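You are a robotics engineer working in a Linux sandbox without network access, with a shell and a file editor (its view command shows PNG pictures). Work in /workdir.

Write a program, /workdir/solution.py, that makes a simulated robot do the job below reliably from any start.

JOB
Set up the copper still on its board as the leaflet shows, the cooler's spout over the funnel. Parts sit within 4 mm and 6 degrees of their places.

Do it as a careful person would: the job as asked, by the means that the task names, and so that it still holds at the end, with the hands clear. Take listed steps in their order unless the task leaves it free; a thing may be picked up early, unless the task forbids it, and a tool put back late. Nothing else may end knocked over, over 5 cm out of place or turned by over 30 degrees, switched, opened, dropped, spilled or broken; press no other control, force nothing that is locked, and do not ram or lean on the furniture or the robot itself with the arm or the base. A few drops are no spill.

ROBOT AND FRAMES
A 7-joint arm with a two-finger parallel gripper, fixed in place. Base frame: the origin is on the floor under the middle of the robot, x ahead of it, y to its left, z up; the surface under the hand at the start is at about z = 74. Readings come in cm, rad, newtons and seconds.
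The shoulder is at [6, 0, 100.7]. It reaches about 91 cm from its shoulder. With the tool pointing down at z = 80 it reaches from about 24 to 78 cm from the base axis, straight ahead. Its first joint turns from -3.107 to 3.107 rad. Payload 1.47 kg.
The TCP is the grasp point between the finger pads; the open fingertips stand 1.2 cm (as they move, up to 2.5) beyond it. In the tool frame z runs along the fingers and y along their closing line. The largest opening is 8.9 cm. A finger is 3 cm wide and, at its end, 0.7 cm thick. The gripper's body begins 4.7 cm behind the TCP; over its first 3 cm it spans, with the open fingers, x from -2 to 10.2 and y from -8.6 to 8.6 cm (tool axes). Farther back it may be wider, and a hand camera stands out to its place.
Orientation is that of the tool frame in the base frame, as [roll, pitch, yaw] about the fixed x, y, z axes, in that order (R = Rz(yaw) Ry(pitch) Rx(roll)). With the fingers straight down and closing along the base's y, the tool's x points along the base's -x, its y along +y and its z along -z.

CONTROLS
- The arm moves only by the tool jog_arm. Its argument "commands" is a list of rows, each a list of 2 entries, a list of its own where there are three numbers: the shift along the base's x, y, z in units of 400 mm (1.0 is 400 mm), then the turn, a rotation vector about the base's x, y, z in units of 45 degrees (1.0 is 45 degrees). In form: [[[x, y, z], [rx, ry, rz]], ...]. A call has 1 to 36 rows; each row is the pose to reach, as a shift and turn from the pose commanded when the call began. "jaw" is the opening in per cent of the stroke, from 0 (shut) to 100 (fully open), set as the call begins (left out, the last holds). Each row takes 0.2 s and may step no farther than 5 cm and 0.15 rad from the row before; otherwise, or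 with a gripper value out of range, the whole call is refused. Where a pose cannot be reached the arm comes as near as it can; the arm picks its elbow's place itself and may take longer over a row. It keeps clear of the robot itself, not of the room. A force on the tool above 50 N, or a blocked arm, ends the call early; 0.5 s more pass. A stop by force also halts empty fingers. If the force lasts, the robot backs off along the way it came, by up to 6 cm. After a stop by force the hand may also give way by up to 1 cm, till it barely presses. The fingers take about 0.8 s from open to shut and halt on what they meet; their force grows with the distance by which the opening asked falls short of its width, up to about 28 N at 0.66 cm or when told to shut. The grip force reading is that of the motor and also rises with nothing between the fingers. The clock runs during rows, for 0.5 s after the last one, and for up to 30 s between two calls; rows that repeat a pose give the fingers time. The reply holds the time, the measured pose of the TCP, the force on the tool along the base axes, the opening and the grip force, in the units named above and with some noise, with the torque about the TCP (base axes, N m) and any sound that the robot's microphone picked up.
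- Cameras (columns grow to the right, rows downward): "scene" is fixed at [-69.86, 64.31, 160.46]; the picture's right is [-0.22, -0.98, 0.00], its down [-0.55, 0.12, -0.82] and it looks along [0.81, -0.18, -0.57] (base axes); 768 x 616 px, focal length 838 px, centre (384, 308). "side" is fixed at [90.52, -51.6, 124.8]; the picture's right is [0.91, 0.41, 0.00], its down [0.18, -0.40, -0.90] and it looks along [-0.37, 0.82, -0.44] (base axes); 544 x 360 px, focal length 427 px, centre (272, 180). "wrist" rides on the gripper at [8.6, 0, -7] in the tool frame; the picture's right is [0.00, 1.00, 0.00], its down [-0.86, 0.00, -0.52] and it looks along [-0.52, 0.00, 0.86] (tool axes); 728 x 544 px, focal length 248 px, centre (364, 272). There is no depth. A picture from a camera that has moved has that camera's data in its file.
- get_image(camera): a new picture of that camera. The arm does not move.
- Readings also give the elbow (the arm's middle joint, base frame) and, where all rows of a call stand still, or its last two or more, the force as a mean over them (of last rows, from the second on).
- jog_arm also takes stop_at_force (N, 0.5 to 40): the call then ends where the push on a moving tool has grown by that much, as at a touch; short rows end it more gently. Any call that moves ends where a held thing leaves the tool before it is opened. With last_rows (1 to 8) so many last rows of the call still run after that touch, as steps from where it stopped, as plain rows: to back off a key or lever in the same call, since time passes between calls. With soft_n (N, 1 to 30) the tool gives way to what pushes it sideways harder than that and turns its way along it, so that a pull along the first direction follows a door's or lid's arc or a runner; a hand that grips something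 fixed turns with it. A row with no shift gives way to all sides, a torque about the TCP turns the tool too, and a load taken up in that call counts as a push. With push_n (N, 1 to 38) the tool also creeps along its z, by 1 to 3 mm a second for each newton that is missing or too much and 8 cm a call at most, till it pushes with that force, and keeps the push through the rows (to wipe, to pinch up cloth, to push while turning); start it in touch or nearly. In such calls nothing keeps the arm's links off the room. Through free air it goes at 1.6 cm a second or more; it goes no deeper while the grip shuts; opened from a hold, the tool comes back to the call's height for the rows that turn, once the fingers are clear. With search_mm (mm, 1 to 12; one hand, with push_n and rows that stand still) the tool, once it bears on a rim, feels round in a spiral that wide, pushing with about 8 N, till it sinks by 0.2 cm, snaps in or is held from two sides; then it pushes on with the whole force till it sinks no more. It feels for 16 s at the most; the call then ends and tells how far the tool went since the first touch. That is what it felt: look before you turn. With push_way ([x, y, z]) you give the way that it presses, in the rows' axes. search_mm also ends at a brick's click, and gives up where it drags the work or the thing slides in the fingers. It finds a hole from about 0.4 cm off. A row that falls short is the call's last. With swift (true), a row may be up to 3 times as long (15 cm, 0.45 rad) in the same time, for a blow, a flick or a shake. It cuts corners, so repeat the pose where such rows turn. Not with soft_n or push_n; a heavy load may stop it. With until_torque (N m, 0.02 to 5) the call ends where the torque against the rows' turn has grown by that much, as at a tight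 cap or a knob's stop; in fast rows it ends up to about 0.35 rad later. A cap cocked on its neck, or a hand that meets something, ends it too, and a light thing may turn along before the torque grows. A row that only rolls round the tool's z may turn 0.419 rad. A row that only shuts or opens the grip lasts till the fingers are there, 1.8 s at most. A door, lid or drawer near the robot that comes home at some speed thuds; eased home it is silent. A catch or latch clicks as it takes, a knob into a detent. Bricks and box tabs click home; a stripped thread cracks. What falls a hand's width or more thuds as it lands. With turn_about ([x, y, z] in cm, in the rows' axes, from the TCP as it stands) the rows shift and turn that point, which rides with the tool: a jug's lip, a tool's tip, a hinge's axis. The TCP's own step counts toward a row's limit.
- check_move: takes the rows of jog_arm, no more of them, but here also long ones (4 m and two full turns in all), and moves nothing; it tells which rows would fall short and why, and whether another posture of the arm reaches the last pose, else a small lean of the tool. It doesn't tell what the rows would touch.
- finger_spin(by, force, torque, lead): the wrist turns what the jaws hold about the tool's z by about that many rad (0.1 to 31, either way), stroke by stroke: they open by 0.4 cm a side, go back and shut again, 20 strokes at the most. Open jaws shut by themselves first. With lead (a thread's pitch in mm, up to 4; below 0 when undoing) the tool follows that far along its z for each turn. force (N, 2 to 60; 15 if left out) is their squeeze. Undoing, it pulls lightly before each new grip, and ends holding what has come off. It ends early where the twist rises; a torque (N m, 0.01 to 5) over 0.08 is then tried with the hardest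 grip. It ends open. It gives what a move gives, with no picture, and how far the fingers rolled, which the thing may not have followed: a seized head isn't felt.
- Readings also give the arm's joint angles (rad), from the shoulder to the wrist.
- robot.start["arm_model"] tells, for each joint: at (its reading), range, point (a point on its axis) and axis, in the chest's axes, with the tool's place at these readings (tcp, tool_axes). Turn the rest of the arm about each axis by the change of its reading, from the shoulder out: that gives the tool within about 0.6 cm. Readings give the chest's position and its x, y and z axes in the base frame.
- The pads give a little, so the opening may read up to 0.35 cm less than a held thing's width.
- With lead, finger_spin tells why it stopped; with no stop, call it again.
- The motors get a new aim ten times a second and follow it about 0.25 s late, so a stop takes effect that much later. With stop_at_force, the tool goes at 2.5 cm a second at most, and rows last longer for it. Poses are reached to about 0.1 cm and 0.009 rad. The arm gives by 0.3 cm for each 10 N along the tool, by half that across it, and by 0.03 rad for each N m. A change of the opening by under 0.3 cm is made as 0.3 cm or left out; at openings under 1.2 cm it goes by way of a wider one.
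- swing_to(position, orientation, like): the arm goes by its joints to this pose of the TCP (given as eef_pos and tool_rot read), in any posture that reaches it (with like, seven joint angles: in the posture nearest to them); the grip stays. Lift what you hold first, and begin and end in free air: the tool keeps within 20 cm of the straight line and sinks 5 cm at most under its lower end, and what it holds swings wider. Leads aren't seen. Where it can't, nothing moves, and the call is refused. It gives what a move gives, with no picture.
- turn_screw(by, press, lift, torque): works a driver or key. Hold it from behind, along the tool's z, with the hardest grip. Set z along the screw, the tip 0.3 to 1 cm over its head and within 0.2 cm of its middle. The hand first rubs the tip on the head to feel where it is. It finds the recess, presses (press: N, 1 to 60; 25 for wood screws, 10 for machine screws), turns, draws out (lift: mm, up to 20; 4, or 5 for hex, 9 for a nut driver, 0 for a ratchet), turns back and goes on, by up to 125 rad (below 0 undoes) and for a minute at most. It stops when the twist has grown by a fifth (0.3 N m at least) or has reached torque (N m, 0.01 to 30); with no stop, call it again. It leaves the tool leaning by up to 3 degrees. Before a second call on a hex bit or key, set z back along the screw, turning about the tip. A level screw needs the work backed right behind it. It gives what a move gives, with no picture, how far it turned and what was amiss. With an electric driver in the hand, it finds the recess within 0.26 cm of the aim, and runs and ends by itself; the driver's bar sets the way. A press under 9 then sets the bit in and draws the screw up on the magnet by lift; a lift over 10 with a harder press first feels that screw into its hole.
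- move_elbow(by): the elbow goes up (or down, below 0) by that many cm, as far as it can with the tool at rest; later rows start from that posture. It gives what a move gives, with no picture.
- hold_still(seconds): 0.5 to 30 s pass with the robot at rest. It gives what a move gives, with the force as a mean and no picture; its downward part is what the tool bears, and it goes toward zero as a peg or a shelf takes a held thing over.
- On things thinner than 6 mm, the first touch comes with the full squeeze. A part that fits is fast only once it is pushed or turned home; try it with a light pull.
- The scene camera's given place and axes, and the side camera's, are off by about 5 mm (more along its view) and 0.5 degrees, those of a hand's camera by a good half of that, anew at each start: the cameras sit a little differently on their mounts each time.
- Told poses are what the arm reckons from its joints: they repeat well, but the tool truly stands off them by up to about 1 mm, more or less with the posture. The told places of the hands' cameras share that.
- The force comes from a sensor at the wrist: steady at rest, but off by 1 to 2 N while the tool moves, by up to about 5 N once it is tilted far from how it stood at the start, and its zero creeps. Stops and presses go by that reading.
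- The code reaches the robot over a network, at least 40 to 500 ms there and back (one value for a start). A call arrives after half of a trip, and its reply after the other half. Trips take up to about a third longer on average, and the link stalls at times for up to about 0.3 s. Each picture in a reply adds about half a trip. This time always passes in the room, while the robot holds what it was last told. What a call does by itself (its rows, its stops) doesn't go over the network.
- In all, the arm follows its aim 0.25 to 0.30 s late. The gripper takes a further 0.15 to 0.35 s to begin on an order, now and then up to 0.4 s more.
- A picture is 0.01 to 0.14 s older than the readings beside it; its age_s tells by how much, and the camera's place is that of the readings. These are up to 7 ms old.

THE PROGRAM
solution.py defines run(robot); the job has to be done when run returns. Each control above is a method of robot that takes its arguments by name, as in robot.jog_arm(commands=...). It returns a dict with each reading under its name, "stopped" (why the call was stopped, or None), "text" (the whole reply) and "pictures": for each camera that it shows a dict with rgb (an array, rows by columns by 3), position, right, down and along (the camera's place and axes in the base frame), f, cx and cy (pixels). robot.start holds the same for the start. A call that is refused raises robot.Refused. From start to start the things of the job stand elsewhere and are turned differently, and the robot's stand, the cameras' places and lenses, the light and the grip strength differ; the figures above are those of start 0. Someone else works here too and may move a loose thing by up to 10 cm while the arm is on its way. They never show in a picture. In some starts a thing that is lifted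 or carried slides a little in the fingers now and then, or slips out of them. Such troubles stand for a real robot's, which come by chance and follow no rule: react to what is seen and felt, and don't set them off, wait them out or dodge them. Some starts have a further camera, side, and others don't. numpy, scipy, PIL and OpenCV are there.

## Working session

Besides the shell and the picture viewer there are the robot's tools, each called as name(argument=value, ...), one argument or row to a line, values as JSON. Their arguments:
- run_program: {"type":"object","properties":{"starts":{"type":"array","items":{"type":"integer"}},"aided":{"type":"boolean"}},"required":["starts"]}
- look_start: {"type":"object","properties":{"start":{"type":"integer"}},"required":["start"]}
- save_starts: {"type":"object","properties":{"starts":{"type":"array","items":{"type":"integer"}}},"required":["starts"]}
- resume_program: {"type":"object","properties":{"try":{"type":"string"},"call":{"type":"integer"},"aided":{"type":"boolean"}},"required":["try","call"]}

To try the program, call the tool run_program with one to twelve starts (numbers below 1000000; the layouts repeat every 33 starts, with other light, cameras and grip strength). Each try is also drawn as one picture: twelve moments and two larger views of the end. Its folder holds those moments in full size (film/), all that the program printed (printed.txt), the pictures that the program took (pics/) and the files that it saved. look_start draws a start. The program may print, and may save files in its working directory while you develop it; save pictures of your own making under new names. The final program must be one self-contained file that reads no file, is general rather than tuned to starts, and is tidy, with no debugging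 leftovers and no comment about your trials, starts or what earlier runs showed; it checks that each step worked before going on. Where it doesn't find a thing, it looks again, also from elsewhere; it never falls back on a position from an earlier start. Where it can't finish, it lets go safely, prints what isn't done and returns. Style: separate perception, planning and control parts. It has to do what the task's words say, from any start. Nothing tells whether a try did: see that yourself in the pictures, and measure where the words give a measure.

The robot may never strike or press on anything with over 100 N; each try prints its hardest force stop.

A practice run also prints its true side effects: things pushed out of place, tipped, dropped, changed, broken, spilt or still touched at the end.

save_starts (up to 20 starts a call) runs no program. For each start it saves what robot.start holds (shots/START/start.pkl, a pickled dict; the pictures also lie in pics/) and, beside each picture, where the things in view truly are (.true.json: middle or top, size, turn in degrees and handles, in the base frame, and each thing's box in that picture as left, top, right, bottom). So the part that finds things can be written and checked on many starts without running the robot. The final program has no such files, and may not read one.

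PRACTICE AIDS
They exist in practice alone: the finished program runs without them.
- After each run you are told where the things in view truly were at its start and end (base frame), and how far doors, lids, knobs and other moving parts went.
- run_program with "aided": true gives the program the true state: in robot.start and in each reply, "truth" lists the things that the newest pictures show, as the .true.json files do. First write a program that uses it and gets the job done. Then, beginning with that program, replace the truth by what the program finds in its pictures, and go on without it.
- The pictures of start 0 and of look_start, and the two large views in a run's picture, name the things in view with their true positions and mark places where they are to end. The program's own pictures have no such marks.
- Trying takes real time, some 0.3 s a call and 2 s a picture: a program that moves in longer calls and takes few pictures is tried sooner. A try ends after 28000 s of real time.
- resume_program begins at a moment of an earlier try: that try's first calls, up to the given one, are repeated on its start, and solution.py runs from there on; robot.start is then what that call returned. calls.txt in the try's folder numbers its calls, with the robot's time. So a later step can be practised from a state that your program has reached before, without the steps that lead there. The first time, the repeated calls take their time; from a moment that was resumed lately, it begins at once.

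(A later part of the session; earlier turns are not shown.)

```bash
cd /workdir; cat src/a_head.py src/b_shapes.py src/c_hand.py
```

```text
"""Sets up the copper still on its board, in the order of the leaflet.

Lengths are in cm and angles in rad. A pose is a 4 x 4 matrix; a part's own frame has its
origin in the middle of its foot and z along its axis. The file has five sections: geometry,
the parts, perception, planning and control.
"""
from contextlib import suppress
from copy import copy
from dataclasses import dataclass, field, replace
from functools import cached_property
from itertools import islice

import cv2
import numpy as np
from scipy.ndimage import maximum_filter
from scipy.spatial.transform import Rotation

# ======================================================================================
# Geometry
# ======================================================================================

UP = np.array([0.0, 0.0, 1.0])
BENCH = 74.0


def rot_x(a):
    c, s = np.cos(a), np.sin(a)
    return np.array([[1, 0, 0], [0, c, -s], [0, s, c]])


def rot_y(a):
    c, s = np.cos(a), np.sin(a)
    return np.array([[c, 0, s], [0, 1, 0], [-s, 0, c]])


def rot_z(a):
    c, s = np.cos(a), np.sin(a)
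    return np.array([[c, -s, 0], [s, c, 0], [0, 0, 1]])


def rot_of(vector):
    return cv2.Rodrigues(np.asarray(vector, float))[0]


def vector_of(rotation):
    return Rotation.from_matrix(rotation).as_rotvec()


def pose(place=(0, 0, 0), rotation=None):
    result = np.eye(4)
    result[:3, 3] = place
    if rotation is not None:
        result[:3, :3] = rotation
    return result


def poses(places, rotations):
    result = np.tile(np.eye(4), (len(places), 1, 1))
    result[:, :3, 3], result[:, :3, :3] = places, rotations
    return result


def inverse(frame):
    back = frame[:3, :3].T
    return pose(-back @ frame[:3, 3], back)


def apply(frame, points):
    return np.asarray(points, float) @ frame[:3, :3].T + frame[:3, 3]


def apply_each(frames, points):
    """The same points in each of many frames."""
    return points @ frames[..., :3, :3].swapaxes(-1, -2) + frames[..., None, :3, 3]


def shifted(frames, by):
    result = np.array(frames) + np.zeros(np.shape(by)[:-1] + (1, 1))
    result[..., :3, 3] += by
    return result


def turned(frame, rotation, pivot):
    """The frame after a turn about a point, both given in the outer frame."""
    return pose(pivot + rotation @ (frame[:3, 3] - pivot), rotation @ frame[:3, :3])


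def unit(vectors):
    return vectors / np.maximum(np.linalg.norm(vectors, axis=-1, keepdims=True), 1e-9)


def wrap(angle, period=2 * np.pi):
    return (angle + period / 2) % period - period / 2


def heading(vector):
    return float(np.arctan2(vector[1], vector[0]))


def yaw_of(frame):
    return heading(frame[:3, 0])


def lean_of(frame):
    return float(np.arccos(np.clip(frame[2, 2], -1, 1)))


def is_tipped(frame):
    return lean_of(frame) > 0.5


def rotation_between(a, b):
    axis = np.cross(a, b)
    return rot_of(unit(axis) * np.arctan2(np.linalg.norm(axis), a @ b))


def spread(count):
    """Evenly spaced fractions strictly between 0 and 1."""
    count = max(1, int(round(count)))
    return (np.arange(count) + 0.5) / count


def grid(*axes):
    return np.stack(np.meshgrid(*axes, indexing='ij'), -1).reshape(-1, len(axes))


def steps(reach, step):
    count = int(round(reach / step))
    return np.arange(-count, count + 1) * step


def circle(radius, height, count):
    a = 2 * np.pi * spread(count)
    return np.c_[radius * np.cos(a), radius * np.sin(a), np.full(len(a), height)]


def outline_of(places):
    return cv2.convexHull(np.float32(places[:, :2]))[:, 0]


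def depth_in(outline, places):
    """For each place, how far it lies inside a convex outline."""
    sides = unit(np.roll(outline, -1, 0) - outline)
    offsets = places[:, None, :2] - outline
    return (sides[:, 0] * offsets[..., 1] - sides[:, 1] * offsets[..., 0]).min(1)


def along_outline(outline, spacing):
    corners = np.array(outline, float)
    return np.vstack([np.linspace(a, b, int(np.ceil(np.linalg.norm(b - a) / spacing)), endpoint=False)
                      for a, b in zip(corners, np.roll(corners, -1, 0))])


class Lathe:
    """A turned solid. Its profile runs up the outside and back down the inside.

    A profile point is (radius, height, colour of the face that follows[, 'edge']).
    """

    CELL = 0.02

    def __init__(self, profile, at=(0, 0, 0), outlined=True):
        self.rz = np.array([p[:2] for p in profile], float)
        self.colours = [p[2] for p in profile]
        self.creases = [p[:2] for p in profile if len(p) > 3]
        self.at = np.array(at, float)
        self.outlined = outlined
        self.steps = np.roll(self.rz, -1, 0) - self.rz
        self.normals = unit(self.steps[:, ::-1] * [1, -1])
        raster = np.zeros((self.rz.max(0)[::-1] / self.CELL).astype(int) + 4, np.uint8)
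        cv2.fillPoly(raster, [np.round((self.rz / self.CELL + [0, 1]) * 16).astype(np.int32)], 1, shift=4)
        outside, inside = (cv2.distanceTransform(r, cv2.DIST_L2, cv2.DIST_MASK_PRECISE) for r in (1 - raster, raster))
        self.raster = (outside - np.maximum(inside - 1, 0)) * self.CELL

    def distance(self, points):
        p = points - self.at
        col = (np.hypot(p[..., 0], p[..., 1]) / self.CELL + 0.5).astype(int)
        row = (p[..., 2] / self.CELL + 1.5).astype(int)
        rows, cols = self.raster.shape
        near_row, near_col = np.clip(row, 0, rows - 1), np.minimum(col, cols - 1)
        within = self.raster[near_row, near_col]
        return np.where(within < 0, within, np.hypot(within, self.CELL * np.hypot(row - near_row, col - near_col)))

    def edges(self, eye, spacing):
        points, tangents = [np.zeros((0, 3))], [np.zeros((0, 3))]
        for radius, height in self.creases:
            ring = circle(radius, height, max(8, 2 * np.pi * radius / spacing))
            points.append(ring)
            tangents.append(np.c_[-ring[:, 1], ring[:, 0], 0 * ring[:, 0]] / radius)
        if self.outlined:
            p, t = self._contour(eye - self.at, spacing)
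            points.append(p)
            tangents.append(t)
        return np.vstack(points) + self.at, np.vstack(tangents)

    def _contour(self, eye, spacing):
        """Where the line of sight grazes the rounded outside."""
        top = int(np.argmax(self.rz[:, 1]))
        faces = [i for i in range(top) if self.steps[i, 1] > 0.05]
        normals = self.normals[faces]
        ends = []
        for k, i in enumerate(faces):
            pair = []
            for j in (k - 1, k + 1):
                smooth = 0 <= j < len(faces) and abs(faces[j] - i) == 1 and normals[j] @ normals[k] > 0.85
                pair.append(unit(normals[j] + normals[k]) if smooth else normals[k])
            ends.append(pair)
        share = np.linspace(0, 1, 25)[None, :, None]
        ends = np.array(ends)
        normal = ends[:, :1] * (1 - share) + ends[:, 1:] * share
        r, z = np.moveaxis(self.rz[faces][:, None] + self.steps[faces][:, None] * share, -1, 0)
        cosine = (normal[..., 0] * r - normal[..., 1] * (eye[2] - z)) / (
            normal[..., 0] * max(np.hypot(eye[0], eye[1]), 1e-3))
        grazed = np.abs(cosine) < 1
        points, tangents = [], []
        for side in (-1, 1):
            a = heading(eye) + side * np.arccos(np.clip(cosine, -1, 1))
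            curve = np.stack([r * np.cos(a), r * np.sin(a), z], -1)
            length = np.linalg.norm(np.diff(curve, axis=1), axis=-1) * (grazed[:, 1:] & grazed[:, :-1])
            count = np.floor(np.cumsum(length) / spacing + 0.5)
            chosen = (np.diff(count, prepend=0) > 0).reshape(length.shape)
            outward = np.stack([normal[..., 0] * np.cos(a), normal[..., 0] * np.sin(a), normal[..., 1]], -1)
            points.append(curve[:, 1:][chosen])
            tangents.append(unit(np.cross(outward[:, 1:][chosen], points[-1] - eye)))
        return np.vstack(points), np.vstack(tangents)

    def skin(self, spacing):
        for start, step, normal, colour in zip(self.rz, self.steps, self.normals, self.colours):
            if colour:
                for share in spread(np.linalg.norm(step) / spacing):
                    radius, height = start + share * step
                    ring = circle(radius, height, max(3, 2 * np.pi * radius / spacing))
                    yield ring + self.at, ring * [1, 1, 0] / radius * normal[0] + UP * normal[1], colour


class Tube:
    """A round tube along a line of points."""

    def __init__(self, line, radius, colour):
        self.line, self.radius, self.colour = np.array(line, float), radius, colour

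    def distance(self, points):
        nearest = np.full(points.shape[:-1], np.inf)
        for start, step in zip(self.line, np.diff(self.line, axis=0)):
            share = np.clip((points - start) @ step / (step @ step), 0, 1)
            nearest = np.minimum(nearest, np.linalg.norm(points - start - share[..., None] * step, axis=-1))
        return nearest - self.radius

    def _axis(self, spacing):
        steps = np.diff(self.line, axis=0)
        run = np.r_[0, np.cumsum(np.linalg.norm(steps, axis=1))]
        at = spread(run[-1] / spacing) * run[-1]
        index = np.searchsorted(run, at) - 1
        along = unit(steps)[index]
        return self.line[index] + along * (at - run[index])[:, None], along

    def edges(self, eye, spacing):
        axis, along = self._axis(spacing)
        side = self.radius * unit(np.cross(along, axis - eye))
        return np.vstack([axis + side, axis - side]), np.vstack([along, along])

    def skin(self, spacing):
        axis, along = self._axis(spacing)
        first = unit(np.cross(along, [0.01, 1, 0.01]))
        for normal in (first, -first, np.cross(along, first), -np.cross(along, first)):
            yield axis + self.radius * normal, normal, self.colour


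class Block:
    """A box, given by two opposite corners and a turn about the origin.

    `edged` names the edges that show in a picture: 'all', 'top' or 'upright'.
    """

    def __init__(self, low, high, colour, edged='all', rotation=np.eye(3)):
        self.low, self.size = np.array(low, float), np.subtract(high, low)
        self.colour, self.edged, self.rotation = colour, edged, rotation

    def distance(self, points):
        beyond = np.abs(points @ self.rotation - self.low - self.size / 2) - self.size / 2
        return np.linalg.norm(np.maximum(beyond, 0), axis=-1) + np.minimum(beyond.max(-1), 0)

    def _point(self, shares):
        return (self.low + self.size * shares) @ self.rotation.T

    def edges(self, eye, spacing):
        points, tangents = [], []
        for axis in {'all': (0, 1, 2), 'top': (0, 1), 'upright': (2,)}[self.edged]:
            share = spread(self.size[axis] / spacing)
            for corner in ((0, 1), (1, 1)) if self.edged == 'top' else ((0, 0), (0, 1), (1, 0), (1, 1)):
                points.append(self._point(np.insert(np.tile(np.array(corner, float), (len(share), 1)), axis, share, 1)))
                tangents.append(np.tile(self.rotation[:, axis], (len(share), 1)))
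        return np.vstack(points), np.vstack(tangents)

    def skin(self, spacing):
        for axis in range(3):
            flat = grid(*[spread(self.size[k] / spacing) for k in range(3) if k != axis])
            for side in (0, 1):
                normal = self.rotation[:, axis] * (2 * side - 1)
                yield self._point(np.insert(flat, axis, side, 1)), np.tile(normal, (len(flat), 1)), self.colour


class Shape:
    """The solids of one thing, and what an eye sees of them."""

    def __init__(self, *solids):
        self.solids = solids
        self._skins = {}
        points = self.skin(0.5)[0]
        self.middle = (points.min(0) + points.max(0)) / 2
        self.size = float(np.linalg.norm(points - self.middle, axis=1).max()) + 0.2
        self.grain = max(float(np.sqrt(len(points) / 1600)), 0.24)

    def skin(self, spacing):
        """Points spread over the surface, with their normals and colour names."""
        if spacing not in self._skins:
            patches = [patch for solid in self.solids for patch in solid.skin(spacing)]
            self._skins[spacing] = (np.vstack([p[0] for p in patches]), np.vstack([p[1] for p in patches]),
                                    np.concatenate([[p[2]] * len(p[0]) for p in patches]))
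        return self._skins[spacing]

    def distance(self, points):
        return np.min([solid.distance(points) for solid in self.solids], axis=0)

    @cached_property
    def body_and_limbs(self):
        """The round solids and the others, as two shapes."""
        return [Shape(*[solid for solid in self.solids if isinstance(solid, Lathe) == kind]) for kind in (True, False)]

    def marks(self, frames):
        """Numbers that differ between two poses by about as far as the shape's points do."""
        return np.concatenate([apply_each(frames, self.middle[None])[..., 0, :],
                               0.6 * self.size * frames[..., :3, 0], 0.4 * self.size * frames[..., :3, 2]], axis=-1)

    def hides(self, points, eye, step=0.12):
        """For each point, whether the shape lies between it and the eye."""
        sight = unit(eye - points)
        closest = ((self.middle - points) * sight).sum(1)
        miss = np.linalg.norm(points + closest[:, None] * sight - self.middle, axis=1)
        near = np.flatnonzero((miss < self.size) & (closest > -self.size))
        hidden = np.zeros(len(points), bool)
        if len(near):
            first = np.maximum(closest[near] - self.size, 0.1)
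            run = first[:, None] + np.arange(0, 2 * self.size, max(step, self.size / 60))
            probes = points[near, None] + run[..., None] * sight[near, None]
            hidden[near] = (self.distance(probes) < -0.015).any(1)
        return hidden

    def outline(self, eye, spacing):
        """The visible edge points and their tangents."""
        found = [solid.edges(eye, spacing) for solid in self.solids]
        points, tangents = np.vstack([f[0] for f in found]), np.vstack([f[1] for f in found])
        seen = ~self.hides(points, eye)
        return points[seen], tangents[seen]

    def faces(self, eye, spacing):
        """The visible skin points and their colour names."""
        points, normals, colours = self.skin(spacing)
        facing = (normals * unit(eye - points)).sum(1)
        chosen = np.flatnonzero(facing > 0.1 + 0.9 * (np.arange(len(points)) * 0.618 % 1) ** 2)
        chosen = chosen[~self.hides(points[chosen], eye, 0.2)]
        return points[chosen], colours[chosen]


# ======================================================================================
# The parts
# ======================================================================================

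E = 'edge'
LEGS = np.radians([45, 135, 225, 315])


def board_ring(along, inner, outer):
    return Lathe([(inner - 0.15, 1.6, None), (outer, 1.6, None), (outer, 2.2, 'brass', E), (inner, 2.2, None, E)],
                 at=(along, 0, 0), outlined=False)


def rack_hole(along, radius):
    return Lathe([(0, 1.5, None), (radius, 1.5, None), (radius, 1.6, None, E), (0, 1.6, None)], at=(along, 0, 0), outlined=False)
< truncated lines 380-473 >
... -38, 45, -45, 52, -52, 60, -60, 68, -68, 78, -78,
                          90, -90, 105, -105, 120, -120, 135, -135, 150, -150, 165, 180]))
PLACE_TOLERANCE = 0.4
TURN_TOLERANCE = np.radians(4.5)


@dataclass
class Grip:
    """Where a part is held: the pads, `width` apart along the y of `axes`, bear along the line `band`.

    `fold` tells how many turns about its axis leave the part the same, `spins` at how many it can be
    taken. The hand may turn about the closing line by `tilts` and lean sideways by `rolls`, and the
    band may lie up to `offset` from the pads' middle. In a `pinch` the fingers hold a wall. With
    `deeper`, they go on by up to that much, until they touch.
    """
    width: float
    band: tuple
    fold: int = SPINS
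    spins: int = SPINS
    axes: np.ndarray = field(default_factory=lambda: np.eye(3))
    tilts: tuple = TILTS
    rolls: tuple = (0,)
    roll_axis: tuple = (1, 0, 0)
    offset: float = 0.0
    pinch: bool = False
    deeper: float = 0.0


def across(radius, low, high, **more):
    """A grip across a round stretch of a part."""
    return Grip(2 * radius, ((0, 0, low), (0, 0, high)), offset=1.0, **more)


def on_wall(width, low, high, roll, **more):
    """A pinch of a wall, between two of its (radius, height) points."""
    return Grip(width, ((0, *low), (0, *high)), rolls=(roll,), pinch=True, **more)


def in_bend(start, end):
    """A grip on the pipe between two of its (x, z) points, with the fingers closing in the plane of its bend."""
    ends = np.insert([start, end], 1, 0.0, axis=1)
    along = unit(ends[1] - ends[0])
    axes = np.c_[(0, 1, 0), np.cross(along, (0, 1, 0)), along]
    return Grip(1.2, tuple(ends @ axes), fold=1, spins=1, axes=axes, offset=1.0, deeper=0.3)


@dataclass(eq=False)
class Step:
    """One step of the leaflet: `part` is lowered by `entry` into its place on `base`.

    `place` is given in the board's frame. `play` is how far the part can be off its base's axis.
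    `spares` are further grips, for a part that has fallen over. A step with a `spot` sets the part
    aside there instead.
    """
    part: str
    base: str
    place: tuple
    entry: float
    grip: Grip
    play: float = 0.0
    spares: tuple = ()
    spot: np.ndarray = None

    @property
    def rise(self):
        """How high over its place the part is lined up."""
        return self.entry + 2.0

    @property
    def bases(self):
        return () if self.spot is not None else (self.base, 'coil') if self.part == 'pipe' else (self.base,)

    @property
    def socketed(self):
        """Whether the part has to find its way into something: its seat, or the pipe's cradle."""
        return self.spot is None or (self.part == 'pipe' and not is_tipped(self.spot))

    def aside(self, spot):
        return replace(self, entry=1.5, spot=spot)


STILL, COOLER, RECEIVER = -12.5, 7.0, 15.7
AT_LEGS = {'fold': 4, 'spins': 4, 'axes': rot_z(LEGS[0])}
STEPS = [
    Step('burner', 'board', (STILL, 0, 1.6), 0.6, across(2.5, 0.3, 2.5)),
    Step('wick', 'burner', (STILL, 0, 4.4), 1.4, across(1.1, 1.4, 2.4), spares=(across(0.6, 0, 1.3),)),
    Step('stand', 'board', (STILL, 0, 1.6), 6.3, on_wall(1.9, (4.65, 7.2), (4.65, 7.8), -0.045, **AT_LEGS),
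         spares=(Grip(0.9, ((5.2, 0, 2.5), (5.2, 0, 5.3)), offset=1.0, **AT_LEGS),)),
    Step('dish', 'stand', (STILL, 0, 8.8), 0.6, on_wall(1.15, (5.1, 0.88), (5.62, 1.9), -0.47, deeper=0.5)),
    Step('pot', 'dish', (STILL, 0, 9.8), 1.0, across(2.95, 7.1, 8.4), play=0.2),
    Step('column', 'pot', (STILL, 0, 17.0), 1.1, across(2.9, 1.2, 5.8)),
    Step('basket', 'column', (STILL, 0, 18.6), 4.2, across(0.7, 4.6, 5.8), spares=(across(2.45, 0.2, 2.5),)),
    Step('helmet', 'column', (STILL, 0, 21.6), 3.0, across(1.15, 5.9, 7.4), spares=(across(3.6, 2.8, 3.7),)),
    Step('flask', 'board', (RECEIVER, 0, 1.6), 0.6, across(1.2, 4.3, 5.6), spares=(across(2.52, 0.5, 2.3),)),
    Step('funnel', 'flask', (RECEIVER, 0, 5.7), 1.5, across(2.2, 3.0, 3.8), spares=(across(0.82, 0, 1.5),)),
    Step('pedestal', 'board', (COOLER, 0, 1.6), 0.6, across(4.0, 8.1, 9.2), spares=(across(2.1, 3.0, 6.2),)),
    Step('bucket', 'pedestal', (COOLER, 0, 10.2), 0.6, on_wall(0.7, (4.2, 6.0), (4.4, 8.6), -0.08, fold=1),
         spares=(across(4.08, 0.8, 2.2, fold=1),)),
    Step('coil', 'bucket', (COOLER, 0, 11.3), 7.6, across(1.15, 9.7, 11.6), spares=(across(3.0, 2.5, 6.0),)),
    Step('pipe', 'helmet', ((STILL + COOLER) / 2, 0, 21.7), 1.2,
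         Grip(1.2, ((-2.6, 0, 10.4), (1.4, 0, 9.53)), fold=1, spins=1,
              rolls=tuple(np.radians([0, 15, -15, 30, -30, 45, -45])), roll_axis=(0.977, 0, -0.213)),
         spares=(in_bend((1.4, 9.53), (-2.6, 10.4)), in_bend((-7.4, 9.3), (-4.2, 10.37)), in_bend((8.0, 6.83), (4.9, 8.54)))),
    Step('thermometer', 'pipe', (STILL, 0, 30.75), 1.6, across(1.6, 2.4, 3.5), spares=(across(0.38, 0, 1.6),)),
]
STEP_OF = {step.part: step for step in STEPS}


def has_yaw(name):
    return name not in STEP_OF or STEP_OF[name].grip.fold < SPINS


def rests_of(name):
    """The poses in which a part can lie on a level top when it is not upright."""
    points = SHAPES[name].skin(0.25)[0]
    leans = np.radians(np.arange(-180 * has_yaw(name), 182, 2))
    ups = np.c_[0 * leans, np.sin(leans), np.cos(leans)]
    heights = -(points @ ups.T).min(0)
    found = []
    for shift in (0, -0.4, 0.4):
        weight_height = heights + ups @ (points.mean(0) + shift * UP)
        for index in np.flatnonzero(maximum_filter(-weight_height, 9, mode='mirror') == -weight_height):
            if all(abs(wrap(leans[index] - other)) > 0.2 for other in [0, *leans[found]]):
                found.append(index)
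    nearby = np.array([rot_of([x, y, 0]) for x, y in grid(*[steps(0.14 * (name == 'pipe'), 0.01)] * 2)])
    options = [nearby @ rot_x(leans[index]) for index in found]
    return [laid(name, min(near, key=lambda turn: ((points.mean(0) - points) @ turn[2]).max())) for near in options]


def laid(name, rotation):
    """The pose of a part that is turned like this and touches a level top."""
    return pose(-(SHAPES[name].skin(0.25)[0] @ rotation[2]).min() * UP, rotation)


def seat_of(step, things):
    """Where a part has to go, given where the things under it truly are."""
    if step.spot is not None:
        return step.spot
    seat = things['board'] @ pose(step.place)
    if step.part == 'pipe':
        head, foot = apply(things['helmet'], [0, 0, 7.4]), apply(things['coil'], [0, 0, 11.6])
        return pose(np.r_[(head + foot)[:2] / 2, seat[2, 3]], rot_z(heading(foot - head)))
    if step.base != 'board':
        socket = apply(things[step.base], np.subtract(step.place, STEP_OF[step.base].place))
        off = (socket - seat[:3, 3])[:2]
        seat[:2, 3] += unit(off) * max(0.0, np.linalg.norm(off) - step.play)
    return seat


def misfit(step, things):
    """How far a part is from its place, as a share of what is allowed."""
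    if any(name not in things for name in (step.part, 'board', *step.bases)):
        return np.inf
    error = inverse(seat_of(step, things)) @ things[step.part]
    turn = abs(yaw_of(error)) if step.grip.fold == 1 else 0.0
    return max(np.linalg.norm(error[:3, 3]) / PLACE_TOLERANCE, max(lean_of(error), turn) / TURN_TOLERANCE)


def has_seat(step, things):
    """Whether all that bears a part is about in its place."""
    return 'board' in things and all(base == 'board' or misfit(STEP_OF[base], things) < 3 for base in step.bases)


def steps_left(things, lenient=()):
    """The steps whose parts are not in place, or rest on parts that are not."""
    left = []
    for step in STEPS:
        if misfit(step, things) > 1 + (step.part in lenient) or any(other.part in step.bases for other in left):
            left.append(step)
    return left


# ======================================================================================
# The robot
# ======================================================================================

FULL_OPENING = 8.88
PAD_HALF_WIDTH = 1.5
PAD_LENGTH = 3.6
CAMERA_PLACE = np.array([8.6, 0.0, -7.0])
CAMERA_SIGHT = np.array([-0.516, 0.0, 0.857])
DOWN = np.diag([1.0, -1.0, -1.0])

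SHOULDER = np.array([6.0, 0.0, 100.7])
LINKS = np.array([[0, 0, 0], [0, 0, 0], [0, 0, 29.3], [5.25, 0, 0], [-7.75, 0, 34.25], [0, 0, 0], [-7.6, 0, 9.7]])
FLANGE_TO_TCP = 15.0
JOINT_LOW = np.array([-2.95, -1.9, -2.9, 0.56, -2.9, -1.55, -2.95])
JOINT_HIGH = np.array([2.95, 1.95, 2.9, 3.1, 2.9, 3.0, 2.95])
MOST_TWIST = np.array([1.4, 2.0])
MAST = np.array([-10.0, 17.0])
MAST_RADIUS = 2.3


def fingertip(opening):
    """How far beyond the TCP the fingers end; they swing on links as they close."""
    return float(np.sqrt(5.5 ** 2 - (opening / 2 - 0.9) ** 2) - 3.0)


def prism(half_width, outline):
    """The corners of a plate whose outline is given in the tool's y and z."""
    return np.array([(x, y, z) for x in (-half_width, half_width) for y, z in outline])


def finger_outlines(opening):
    """One finger and its links, as seen along the tool's x."""
    y, z = opening / 2, fingertip(opening)
    return ([(y, z), (y + 0.7, z), (y + 1.25, z - PAD_LENGTH), (y, z - PAD_LENGTH)],
            [(y - 0.1, z - PAD_LENGTH), (y + 1.7, z - 3.7), (y + 4.2, z - 6.6), (y + 4.2, z - 8.0),
             (4.0, -9.5), (1.0, -7.0), (max(y - 1.2, 0), z - 4.8)])


def finger_solids(opening):
    """Both fingers and their links, each solid as a set of corners."""
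    return [prism(PAD_HALF_WIDTH, outline) * [1, side, 1] for side in (-1, 1) for outline in finger_outlines(opening)]


def finger_points(opening, links=True):
    """Points on the fingers' surface, in the tool frame."""
    finger, link = finger_outlines(opening)
    points = [(x, y, z) for x in (-1.5, -0.5, 0.5, 1.5) for y, z in along_outline(finger, 0.95)]
    if links:
        points += [(x, y, z) for x in (-1.5, 0, 1.5) for y, z in along_outline(link, 1.6)]
    return np.vstack([points, np.multiply(points, [1, -1, 1])])


def box_points(low, high, spacing=1.6):
    points = grid(*[np.linspace(a, b, int(np.ceil((b - a) / spacing)) + 1) for a, b in zip(low, high)])
    return points[(np.isclose(points, low) | np.isclose(points, high)).any(1)]


BODY_POINTS = np.vstack([box_points((-2.6, -5.1, -10), (2.6, 5.1, -4.7), 1.8), box_points((-5.7, -2, -12), (-3, 2, -8), 2.0),
                         box_points((7.5, -1.5, -10), (10.9, 1.5, -5.8), 1.7), box_points((4, -1.5, -13), (8, 1.5, -10), 3.0)])


def forward(joints):
    """For rows of joint angles: the tool's pose, and a point on and the axis of each joint."""
    rotation = np.tile(np.eye(3), (len(joints), 1, 1))
    place = np.tile(SHOULDER, (len(joints), 1))
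    points, axes = [], []
    for index, link in enumerate(LINKS):
        place = place + rotation @ link
        a, b, about = (2, 0, 1) if index % 2 else (0, 1, 2)
        cos, sin = np.cos(joints[:, index, None]), np.sin(joints[:, index, None])
        first, second = rotation[:, :, a].copy(), rotation[:, :, b].copy()
        rotation[:, :, a], rotation[:, :, b] = cos * first + sin * second, cos * second - sin * first
        points.append(place)
        axes.append(rotation[:, :, about].copy())
    tools = poses(place + FLANGE_TO_TCP * rotation[:, :, 2], rotation * [-1, -1, 1])
    return tools, np.stack(points, 1), np.stack(axes, 1)


def arm_spheres(joints):
    """Spheres that enclose the arm behind the gripper: their middles for each row, and their radii."""
    _, points, axes = forward(joints)
    elbow, wrist, flange = points[:, 3], points[:, 5], points[:, 6]
    spheres = [(flange + along * axes[:, 6], 4.6) for along in (3, -1, -5, -9)]
    spheres += [(wrist + aside * axes[:, 5], 5.2) for aside in (-4.5, 0, 4.5)]
    spheres += [(wrist - back * axes[:, 4] + aside * axes[:, 5], 5.0) for back in (6, 12) for aside in (-3, 3)]
    spheres += [(wrist - back * axes[:, 4], 5.2) for back in (17, 22, 27)]
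    spheres += [(elbow + aside * axes[:, 3], 7.2) for aside in (-5.5, 0)]
    spheres += [((elbow + wrist - 27 * axes[:, 4]) / 2, 7.0), ((elbow + 2 * points[:, 2] + SHOULDER) / 4, 7.5)]
    return np.stack([s[0] for s in spheres], 1), np.array([s[1] for s in spheres])


def solve_joints(tools, joints, rounds, ease=np.ones(7)):
    """Moves rows of joint angles toward the tool poses by least squares; also tells which got there."""
    low, high = np.minimum(JOINT_LOW, joints), np.maximum(JOINT_HIGH, joints)
    for remaining in range(rounds, -1, -1):
        now, points, axes = forward(joints)
        turn = vector_of(tools[:, :3, :3] @ now[:, :3, :3].swapaxes(1, 2))
        error = np.c_[(tools[:, :3, 3] - now[:, :3, 3]) / 30, turn]
        reached = np.linalg.norm(error, axis=1) < 0.003
        if reached.all() or not remaining:
            return joints, reached
        motion = np.concatenate([np.cross(axes, now[:, None, :3, 3] - points) / 30, axes], 2) * ease[:, None]
        step = (motion @ np.linalg.solve(motion.swapaxes(1, 2) @ motion + 0.002 * np.eye(6), error[..., None]))[..., 0] * ease
        joints = np.clip(joints + step / np.maximum(1, np.abs(step).max(1, keepdims=True) / 0.4), low, high)


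def usual_joints(tools):
    """Joint angles for the tool poses with the elbow up; also tells which poses are in reach."""
    offset = tools[:, :3, 3] - 12 * tools[:, :3, 2] - SHOULDER
    joints = np.tile([0, 0.3, 0, 1.6, 0, 1.1, 0], (len(tools), 1))
    joints[:, 0] = np.arctan2(offset[:, 1], offset[:, 0])
    rest = forward(joints)[0][:, :3, :3].swapaxes(1, 2) @ tools[:, :3, :3]
    joints[:, 6] = np.arctan2(rest[:, 1, 0] - rest[:, 0, 1], rest[:, 0, 0] + rest[:, 1, 1])
    return solve_joints(tools, np.clip(joints, JOINT_LOW, JOINT_HIGH), 24, np.array([1, 1, 0.25, 1, 1, 1, 1]))


def joints_along(tools, start):
    """The joint angles with which the arm follows a path; None where it cannot, or would twist itself up."""
    track = [np.asarray(start, float)[None]]
    limits = np.maximum(MOST_TWIST, np.abs(track[0][0, [2, 4]]) + 0.1)
    for tool in tools:
        joints, reached = solve_joints(tool[None], track[-1], 12)
        if not reached[0] or np.abs(joints - track[-1]).max() > 0.5 or (np.abs(joints[0, [2, 4]]) > limits).any():
            return None
        track.append(joints)
    return np.vstack(track[1:])


def to_polar(tool):
    """A tool pose as seen from the shoulder: bearing, distance, height, twist and two angles of lean."""
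    offset = tool[:3, 3] - SHOULDER
    attitude = rot_z(-heading(offset)) @ tool[:3, :3] @ DOWN
    lean = rotation_between(UP, attitude[:, 2])
    twist = yaw_of(lean.T @ attitude)
    return np.r_[heading(offset), np.hypot(*offset[:2]), tool[2, 3], twist, (rot_z(-twist) @ vector_of(lean))[:2]]


def from_polar(polar):
    bearing, distance, height, twist, *lean = polar
    place = np.r_[SHOULDER[:2] + distance * np.array([np.cos(bearing), np.sin(bearing)]), height]
    return pose(place, rot_z(bearing + twist) @ rot_of([*lean, 0]) @ DOWN)
```

```bash
cd /workdir; sed -n 15,115p src/b_shapes.py
```

```text
def rack_hole(along, radius):
    return Lathe([(0, 1.5, None), (radius, 1.5, None), (radius, 1.6, None, E), (0, 1.6, None)], at=(along, 0, 0), outlined=False)


SHAPES = {
    'board': Shape(Block((-20, -7.5, 0), (20, 7.5, 1.55), 'wood', 'top'),
                   board_ring(-12.5, 5.85, 6.2), board_ring(-12.5, 2.75, 3.1),
                   board_ring(7.0, 4.2, 4.58), board_ring(15.7, 2.75, 3.1)),
    'burner': Shape(Lathe([
        (0, 0, 'brass'), (2.5, 0, 'brass', E), (2.5, 2.5, 'brass'), (2.45, 2.75, 'brass'), (2.25, 3.05, 'brass'),
        (1.7, 3.45, 'brass'), (1.2, 3.65, 'brass'), (1.2, 4.2, 'brass', E), (0.9, 4.2, None, E), (0.7, 3.8, None),
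        (0.7, 2.5, None), (0, 2.5, None)])),
    'wick': Shape(Lathe([
        (0, 0, 'brass'), (0.6, 0, 'brass', E), (0.6, 1.4, 'brass'), (1.1, 1.4, 'brass', E), (1.1, 2.4, 'brass', E),
        (0.42, 2.6, 'cotton', E), (0.44, 3.42, 'cotton', E), (0, 3.5, None)])),
    'stand': Shape(
        Lathe([(4.88, 0, None, E), (5.6, 0, 'iron', E), (5.6, 0.6, 'iron', E), (4.88, 0.6, 'iron', E)], outlined=False),
        Lathe([(4.0, 7.2, None, E), (5.6, 7.2, 'iron', E), (5.6, 7.8, 'iron', E), (4.15, 7.8, 'iron', E), (4.0, 7.6, 'iron')],
              outlined=False),
        *[Block((4.92, -0.45, 0.6), (5.5, 0.45, 7.2), 'iron', 'upright', rot_z(a)) for a in LEGS]),
    'dish': Shape(Lathe([
        (0, 0, 'clay'), (3.9, 0, 'clay'), (3.9, 0.6, 'clay'), (5.6, 0.6, 'clay'), (5.8, 0.9, 'clay'), (5.8, 2.0, 'clay', E),
        (5.37, 2.0, 'clay', E), (4.7, 1.0, 'clay', E), (0, 1.0, None)])),
    'pot': Shape(Lathe([
        (0, 0, 'copper'), (4.2, 0, 'copper'), (5.27, 1.3, 'copper'), (5.8, 2.9, 'copper'), (5.8, 3.5, 'copper'), (5.6, 4.45, 'copper'),
        (4.6, 6.0, 'copper'), (2.9, 7.1, 'copper', E), (2.9, 8.4, 'copper', E), (2.65, 8.4, 'lining', E),
        (2.55, 6.9, 'lining'), (0, 6.9, None)])),
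    'column': Shape(Lathe([
        (1.97, 0, 'copper'), (2.3, 0, 'copper', E), (2.5, 0.3, 'copper'), (2.5, 1.1, 'copper'), (2.9, 1.15, 'copper', E),
        (2.9, 5.8, 'copper', E), (2.65, 5.8, 'lining', E), (2.55, 1.65, 'lining'), (1.97, 1.65, 'lining')])),
    'basket': Shape(Lathe([
        (0, 0, 'steel'), (2.45, 0, 'steel', E), (2.45, 2.65, 'lavender', E), (0.3, 2.65, 'steel'), (0.3, 4.55, 'steel'),
        (0.7, 4.6, 'steel', E), (0.7, 5.8, 'steel', E), (0.5, 6.0, 'steel', E), (0, 6.0, None)])),
    'helmet': Shape(Lathe([
        (0, 0, 'copper'), (2.35, 0, 'copper', E), (2.5, 0.3, 'copper'), (2.5, 1.1, 'copper'), (2.88, 1.1, 'copper'),
        (2.88, 1.65, 'copper'), (3.42, 2.5, 'copper'), (3.6, 3.25, 'copper'), (3.37, 4.1, 'copper'), (2.55, 5.05, 'copper'),
        (1.15, 5.9, 'copper', E), (1.15, 7.4, 'copper', E), (0.9, 7.4, 'lining', E), (0.72, 7.0, 'lining'),
        (0.72, 5.45, 'lining'), (0, 5.45, None)])),
    'flask': Shape(Lathe([
        (0, 0, 'glass'), (2.3, 0, 'glass'), (2.5, 0.3, 'glass'), (2.52, 0.8, 'lavender', E), (2.52, 2.2, 'glass', E),
        (2.4, 2.9, 'glass'), (1.2, 4.3, 'glass'), (1.2, 5.6, 'glass', E), (0.9, 5.6, 'glass', E), (0.9, 4.3, 'glass'),
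        (0, 4.3, None)])),
    'funnel': Shape(Lathe([
        (0.4, 0, 'white'), (0.82, 0, 'white', E), (0.82, 1.5, None), (1.2, 1.5, 'white'), (2.2, 3.0, 'white', E), (2.2, 3.8, 'white', E),
        (1.88, 3.8, 'white', E), (1.88, 3.2, 'white'), (0.45, 1.55, None)])),
    'pedestal': Shape(Lathe([
        (0, 0, 'beech'), (4.0, 0, 'beech', E), (4.0, 1.0, 'beech', E), (2.4, 1.8, 'beech'), (2.1, 2.2, 'beech'),
        (2.1, 7.0, 'beech'), (2.5, 7.4, 'beech'), (4.0, 8.1, 'beech', E), (4.0, 9.2, 'beech', E), (3.22, 9.2, 'beech', E),
        (2.92, 8.5, 'beech'), (0, 8.5, None)])),
    'bucket': Shape(
        Lathe([(0, 0, 'copper'), (2.8, 0, 'copper'), (2.8, 0.6, 'copper'), (3.96, 0.68, 'copper', E),
               (4.6, 8.6, 'copper', E), (4.28, 8.6, 'lining', E), (3.65, 1.0, 'lining'), (0, 1.0, None)]),
        Tube([(4.1, 0, 2.2), (8.2, 0, 2.15), (8.8, 0, 1.5), (8.75, 0, 0.5)], 0.35, 'brass')),
    'coil': Shape(
        Lathe([(0, 0, 'copper'), (3.55, 0, 'copper', E), (3.55, 0.4, 'copper', E), (0, 0.4, None)], outlined=False),
        Lathe([(2.25, 0.5, None), (3.0, 0.5, 'copper'), (3.0, 6.3, 'copper'), (2.25, 6.3, 'copper')], outlined=False),
        Lathe([(0, 6.3, None), (0.5, 6.3, 'copper'), (0.5, 9.2, None), (1.15, 9.7, 'brass', E), (1.15, 11.6, 'brass', E),
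               (0.9, 11.6, 'brass', E), (0.72, 11.2, None), (0.72, 9.8, None), (0, 9.8, None)])),
    'pipe': Shape(
        Tube([(-8.7, 0, 8.87), (-3.5, 0, 10.6), (4.2, 0, 8.92), (8.7, 0, 6.45), (9.73, 0, 4.5), (9.75, 0, 1.7)], 0.6, 'copper'),
        Lathe([(0, 5.8, None), (0.6, 5.8, None), (0.6, 7.0, None), (1.15, 7.0, 'brass'), (1.15, 7.3, 'brass', E), (1.0, 7.3, 'brass'), (1.0, 10.6, 'brass', E),
               (0.55, 10.6, None, E), (0.5, 9.0, None), (0, 9.0, None)], at=(-9.75, 0, 0)),
        Lathe([(0, 0, None), (0.6, 0, None), (0.6, 1.2, None), (1.15, 1.2, 'brass', E), (1.15, 1.65, 'brass', E), (0, 1.65, None)], at=(9.75, 0, 0), outlined=False)),
    'thermometer': Shape(Lathe([
        (0, 0, 'steel'), (0.38, 0, 'steel'), (0.38, 1.6, 'steel'), (0.75, 1.6, 'steel'), (0.75, 2.4, 'steel'),
        (1.6, 2.4, 'steel', E), (1.6, 3.5, 'steel', E), (1.42, 3.53, 'white', E), (0, 3.53, None)])),
    'cradle': Shape(Block((-8.1, -1.6, -0.4), (8.3, 1.6, 0.4), 'oak', 'top'),
                    Block((-11.4, -1.6, -0.4), (-8.1, 1.6, 7.0), 'oak'),
                    Block((8.3, -1.6, -0.4), (11.5, 1.6, 1.2), 'oak', 'top')),
    'rack': Shape(Block((-7.5, -2, 0), (7.5, 2, 1.6), 'oak', 'top'), rack_hole(-5, 0.7), rack_hole(0, 0.42), rack_hole(5, 0.9)),
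    'leaflet': Shape(Block((-21.1, 0, -0.2), (21.1, 30.0, 0.1), 'paper', 'top', rot_x(np.radians(60.5)))),
}

# Mean and spread of log(red / green), log(blue / green) and log(brightness), less those of the bench.
COLOURS = {
    'bench': ((0.0, 0.0, -0.1), (0.035, 0.035, 0.3)),
    'beech': ((0.25, -0.45, 0.38), (0.07, 0.08, 0.35)),
    'brass': ((0.25, -0.65, -0.4), (0.13, 0.28, 0.55)),
    'deep brass': ((0.5, -1.25, -1.05), (0.1, 0.27, 0.35)),
    'glinting brass': ((0.04, -0.22, 0.78), (0.05, 0.1, 0.22)),
    'clay': ((0.49, -0.37, 0.15), (0.07, 0.08, 0.3)),
    'copper': ((0.54, -0.45, -0.7), (0.2, 0.27, 0.55)),
    'cotton': ((0.08, -0.16, 0.35), (0.045, 0.08, 0.3)),
    'glass': ((-0.07, 0.1, -0.4), (0.08, 0.08, 0.35)),
    'iron': ((0.04, -0.01, -0.8), (0.05, 0.05, 0.28)),
    'lavender': ((0.13, 0.29, 0.0), (0.06, 0.1, 0.45)),
    'lining': ((0.28, -0.17, -0.95), (0.17, 0.14, 0.45)),
    'oak': ((0.4, -0.38, -0.15), (0.06, 0.09, 0.38)),
    'paper': ((0.04, -0.07, 0.7), (0.07, 0.09, 0.3)),
    'steel': ((0.0, 0.0, -0.3), (0.06, 0.06, 0.6)),
    'white': ((0.03, -0.05, 0.62), (0.06, 0.08, 0.35)),
    'wood': ((0.43, -0.37, -0.5), (0.07, 0.11, 0.3)),
}

SPINS = 24
TILTS = tuple(np.radians([0, 10, -10, 20, -20, 30, -30, 38, -38, 45, -45, 52, -52, 60, -60, 68, -68, 78, -78,
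                          90, -90, 105, -105, 120, -120, 135, -135, 150, -150, 165, 180]))
PLACE_TOLERANCE = 0.4
TURN_TOLERANCE = np.radians(4.5)
```

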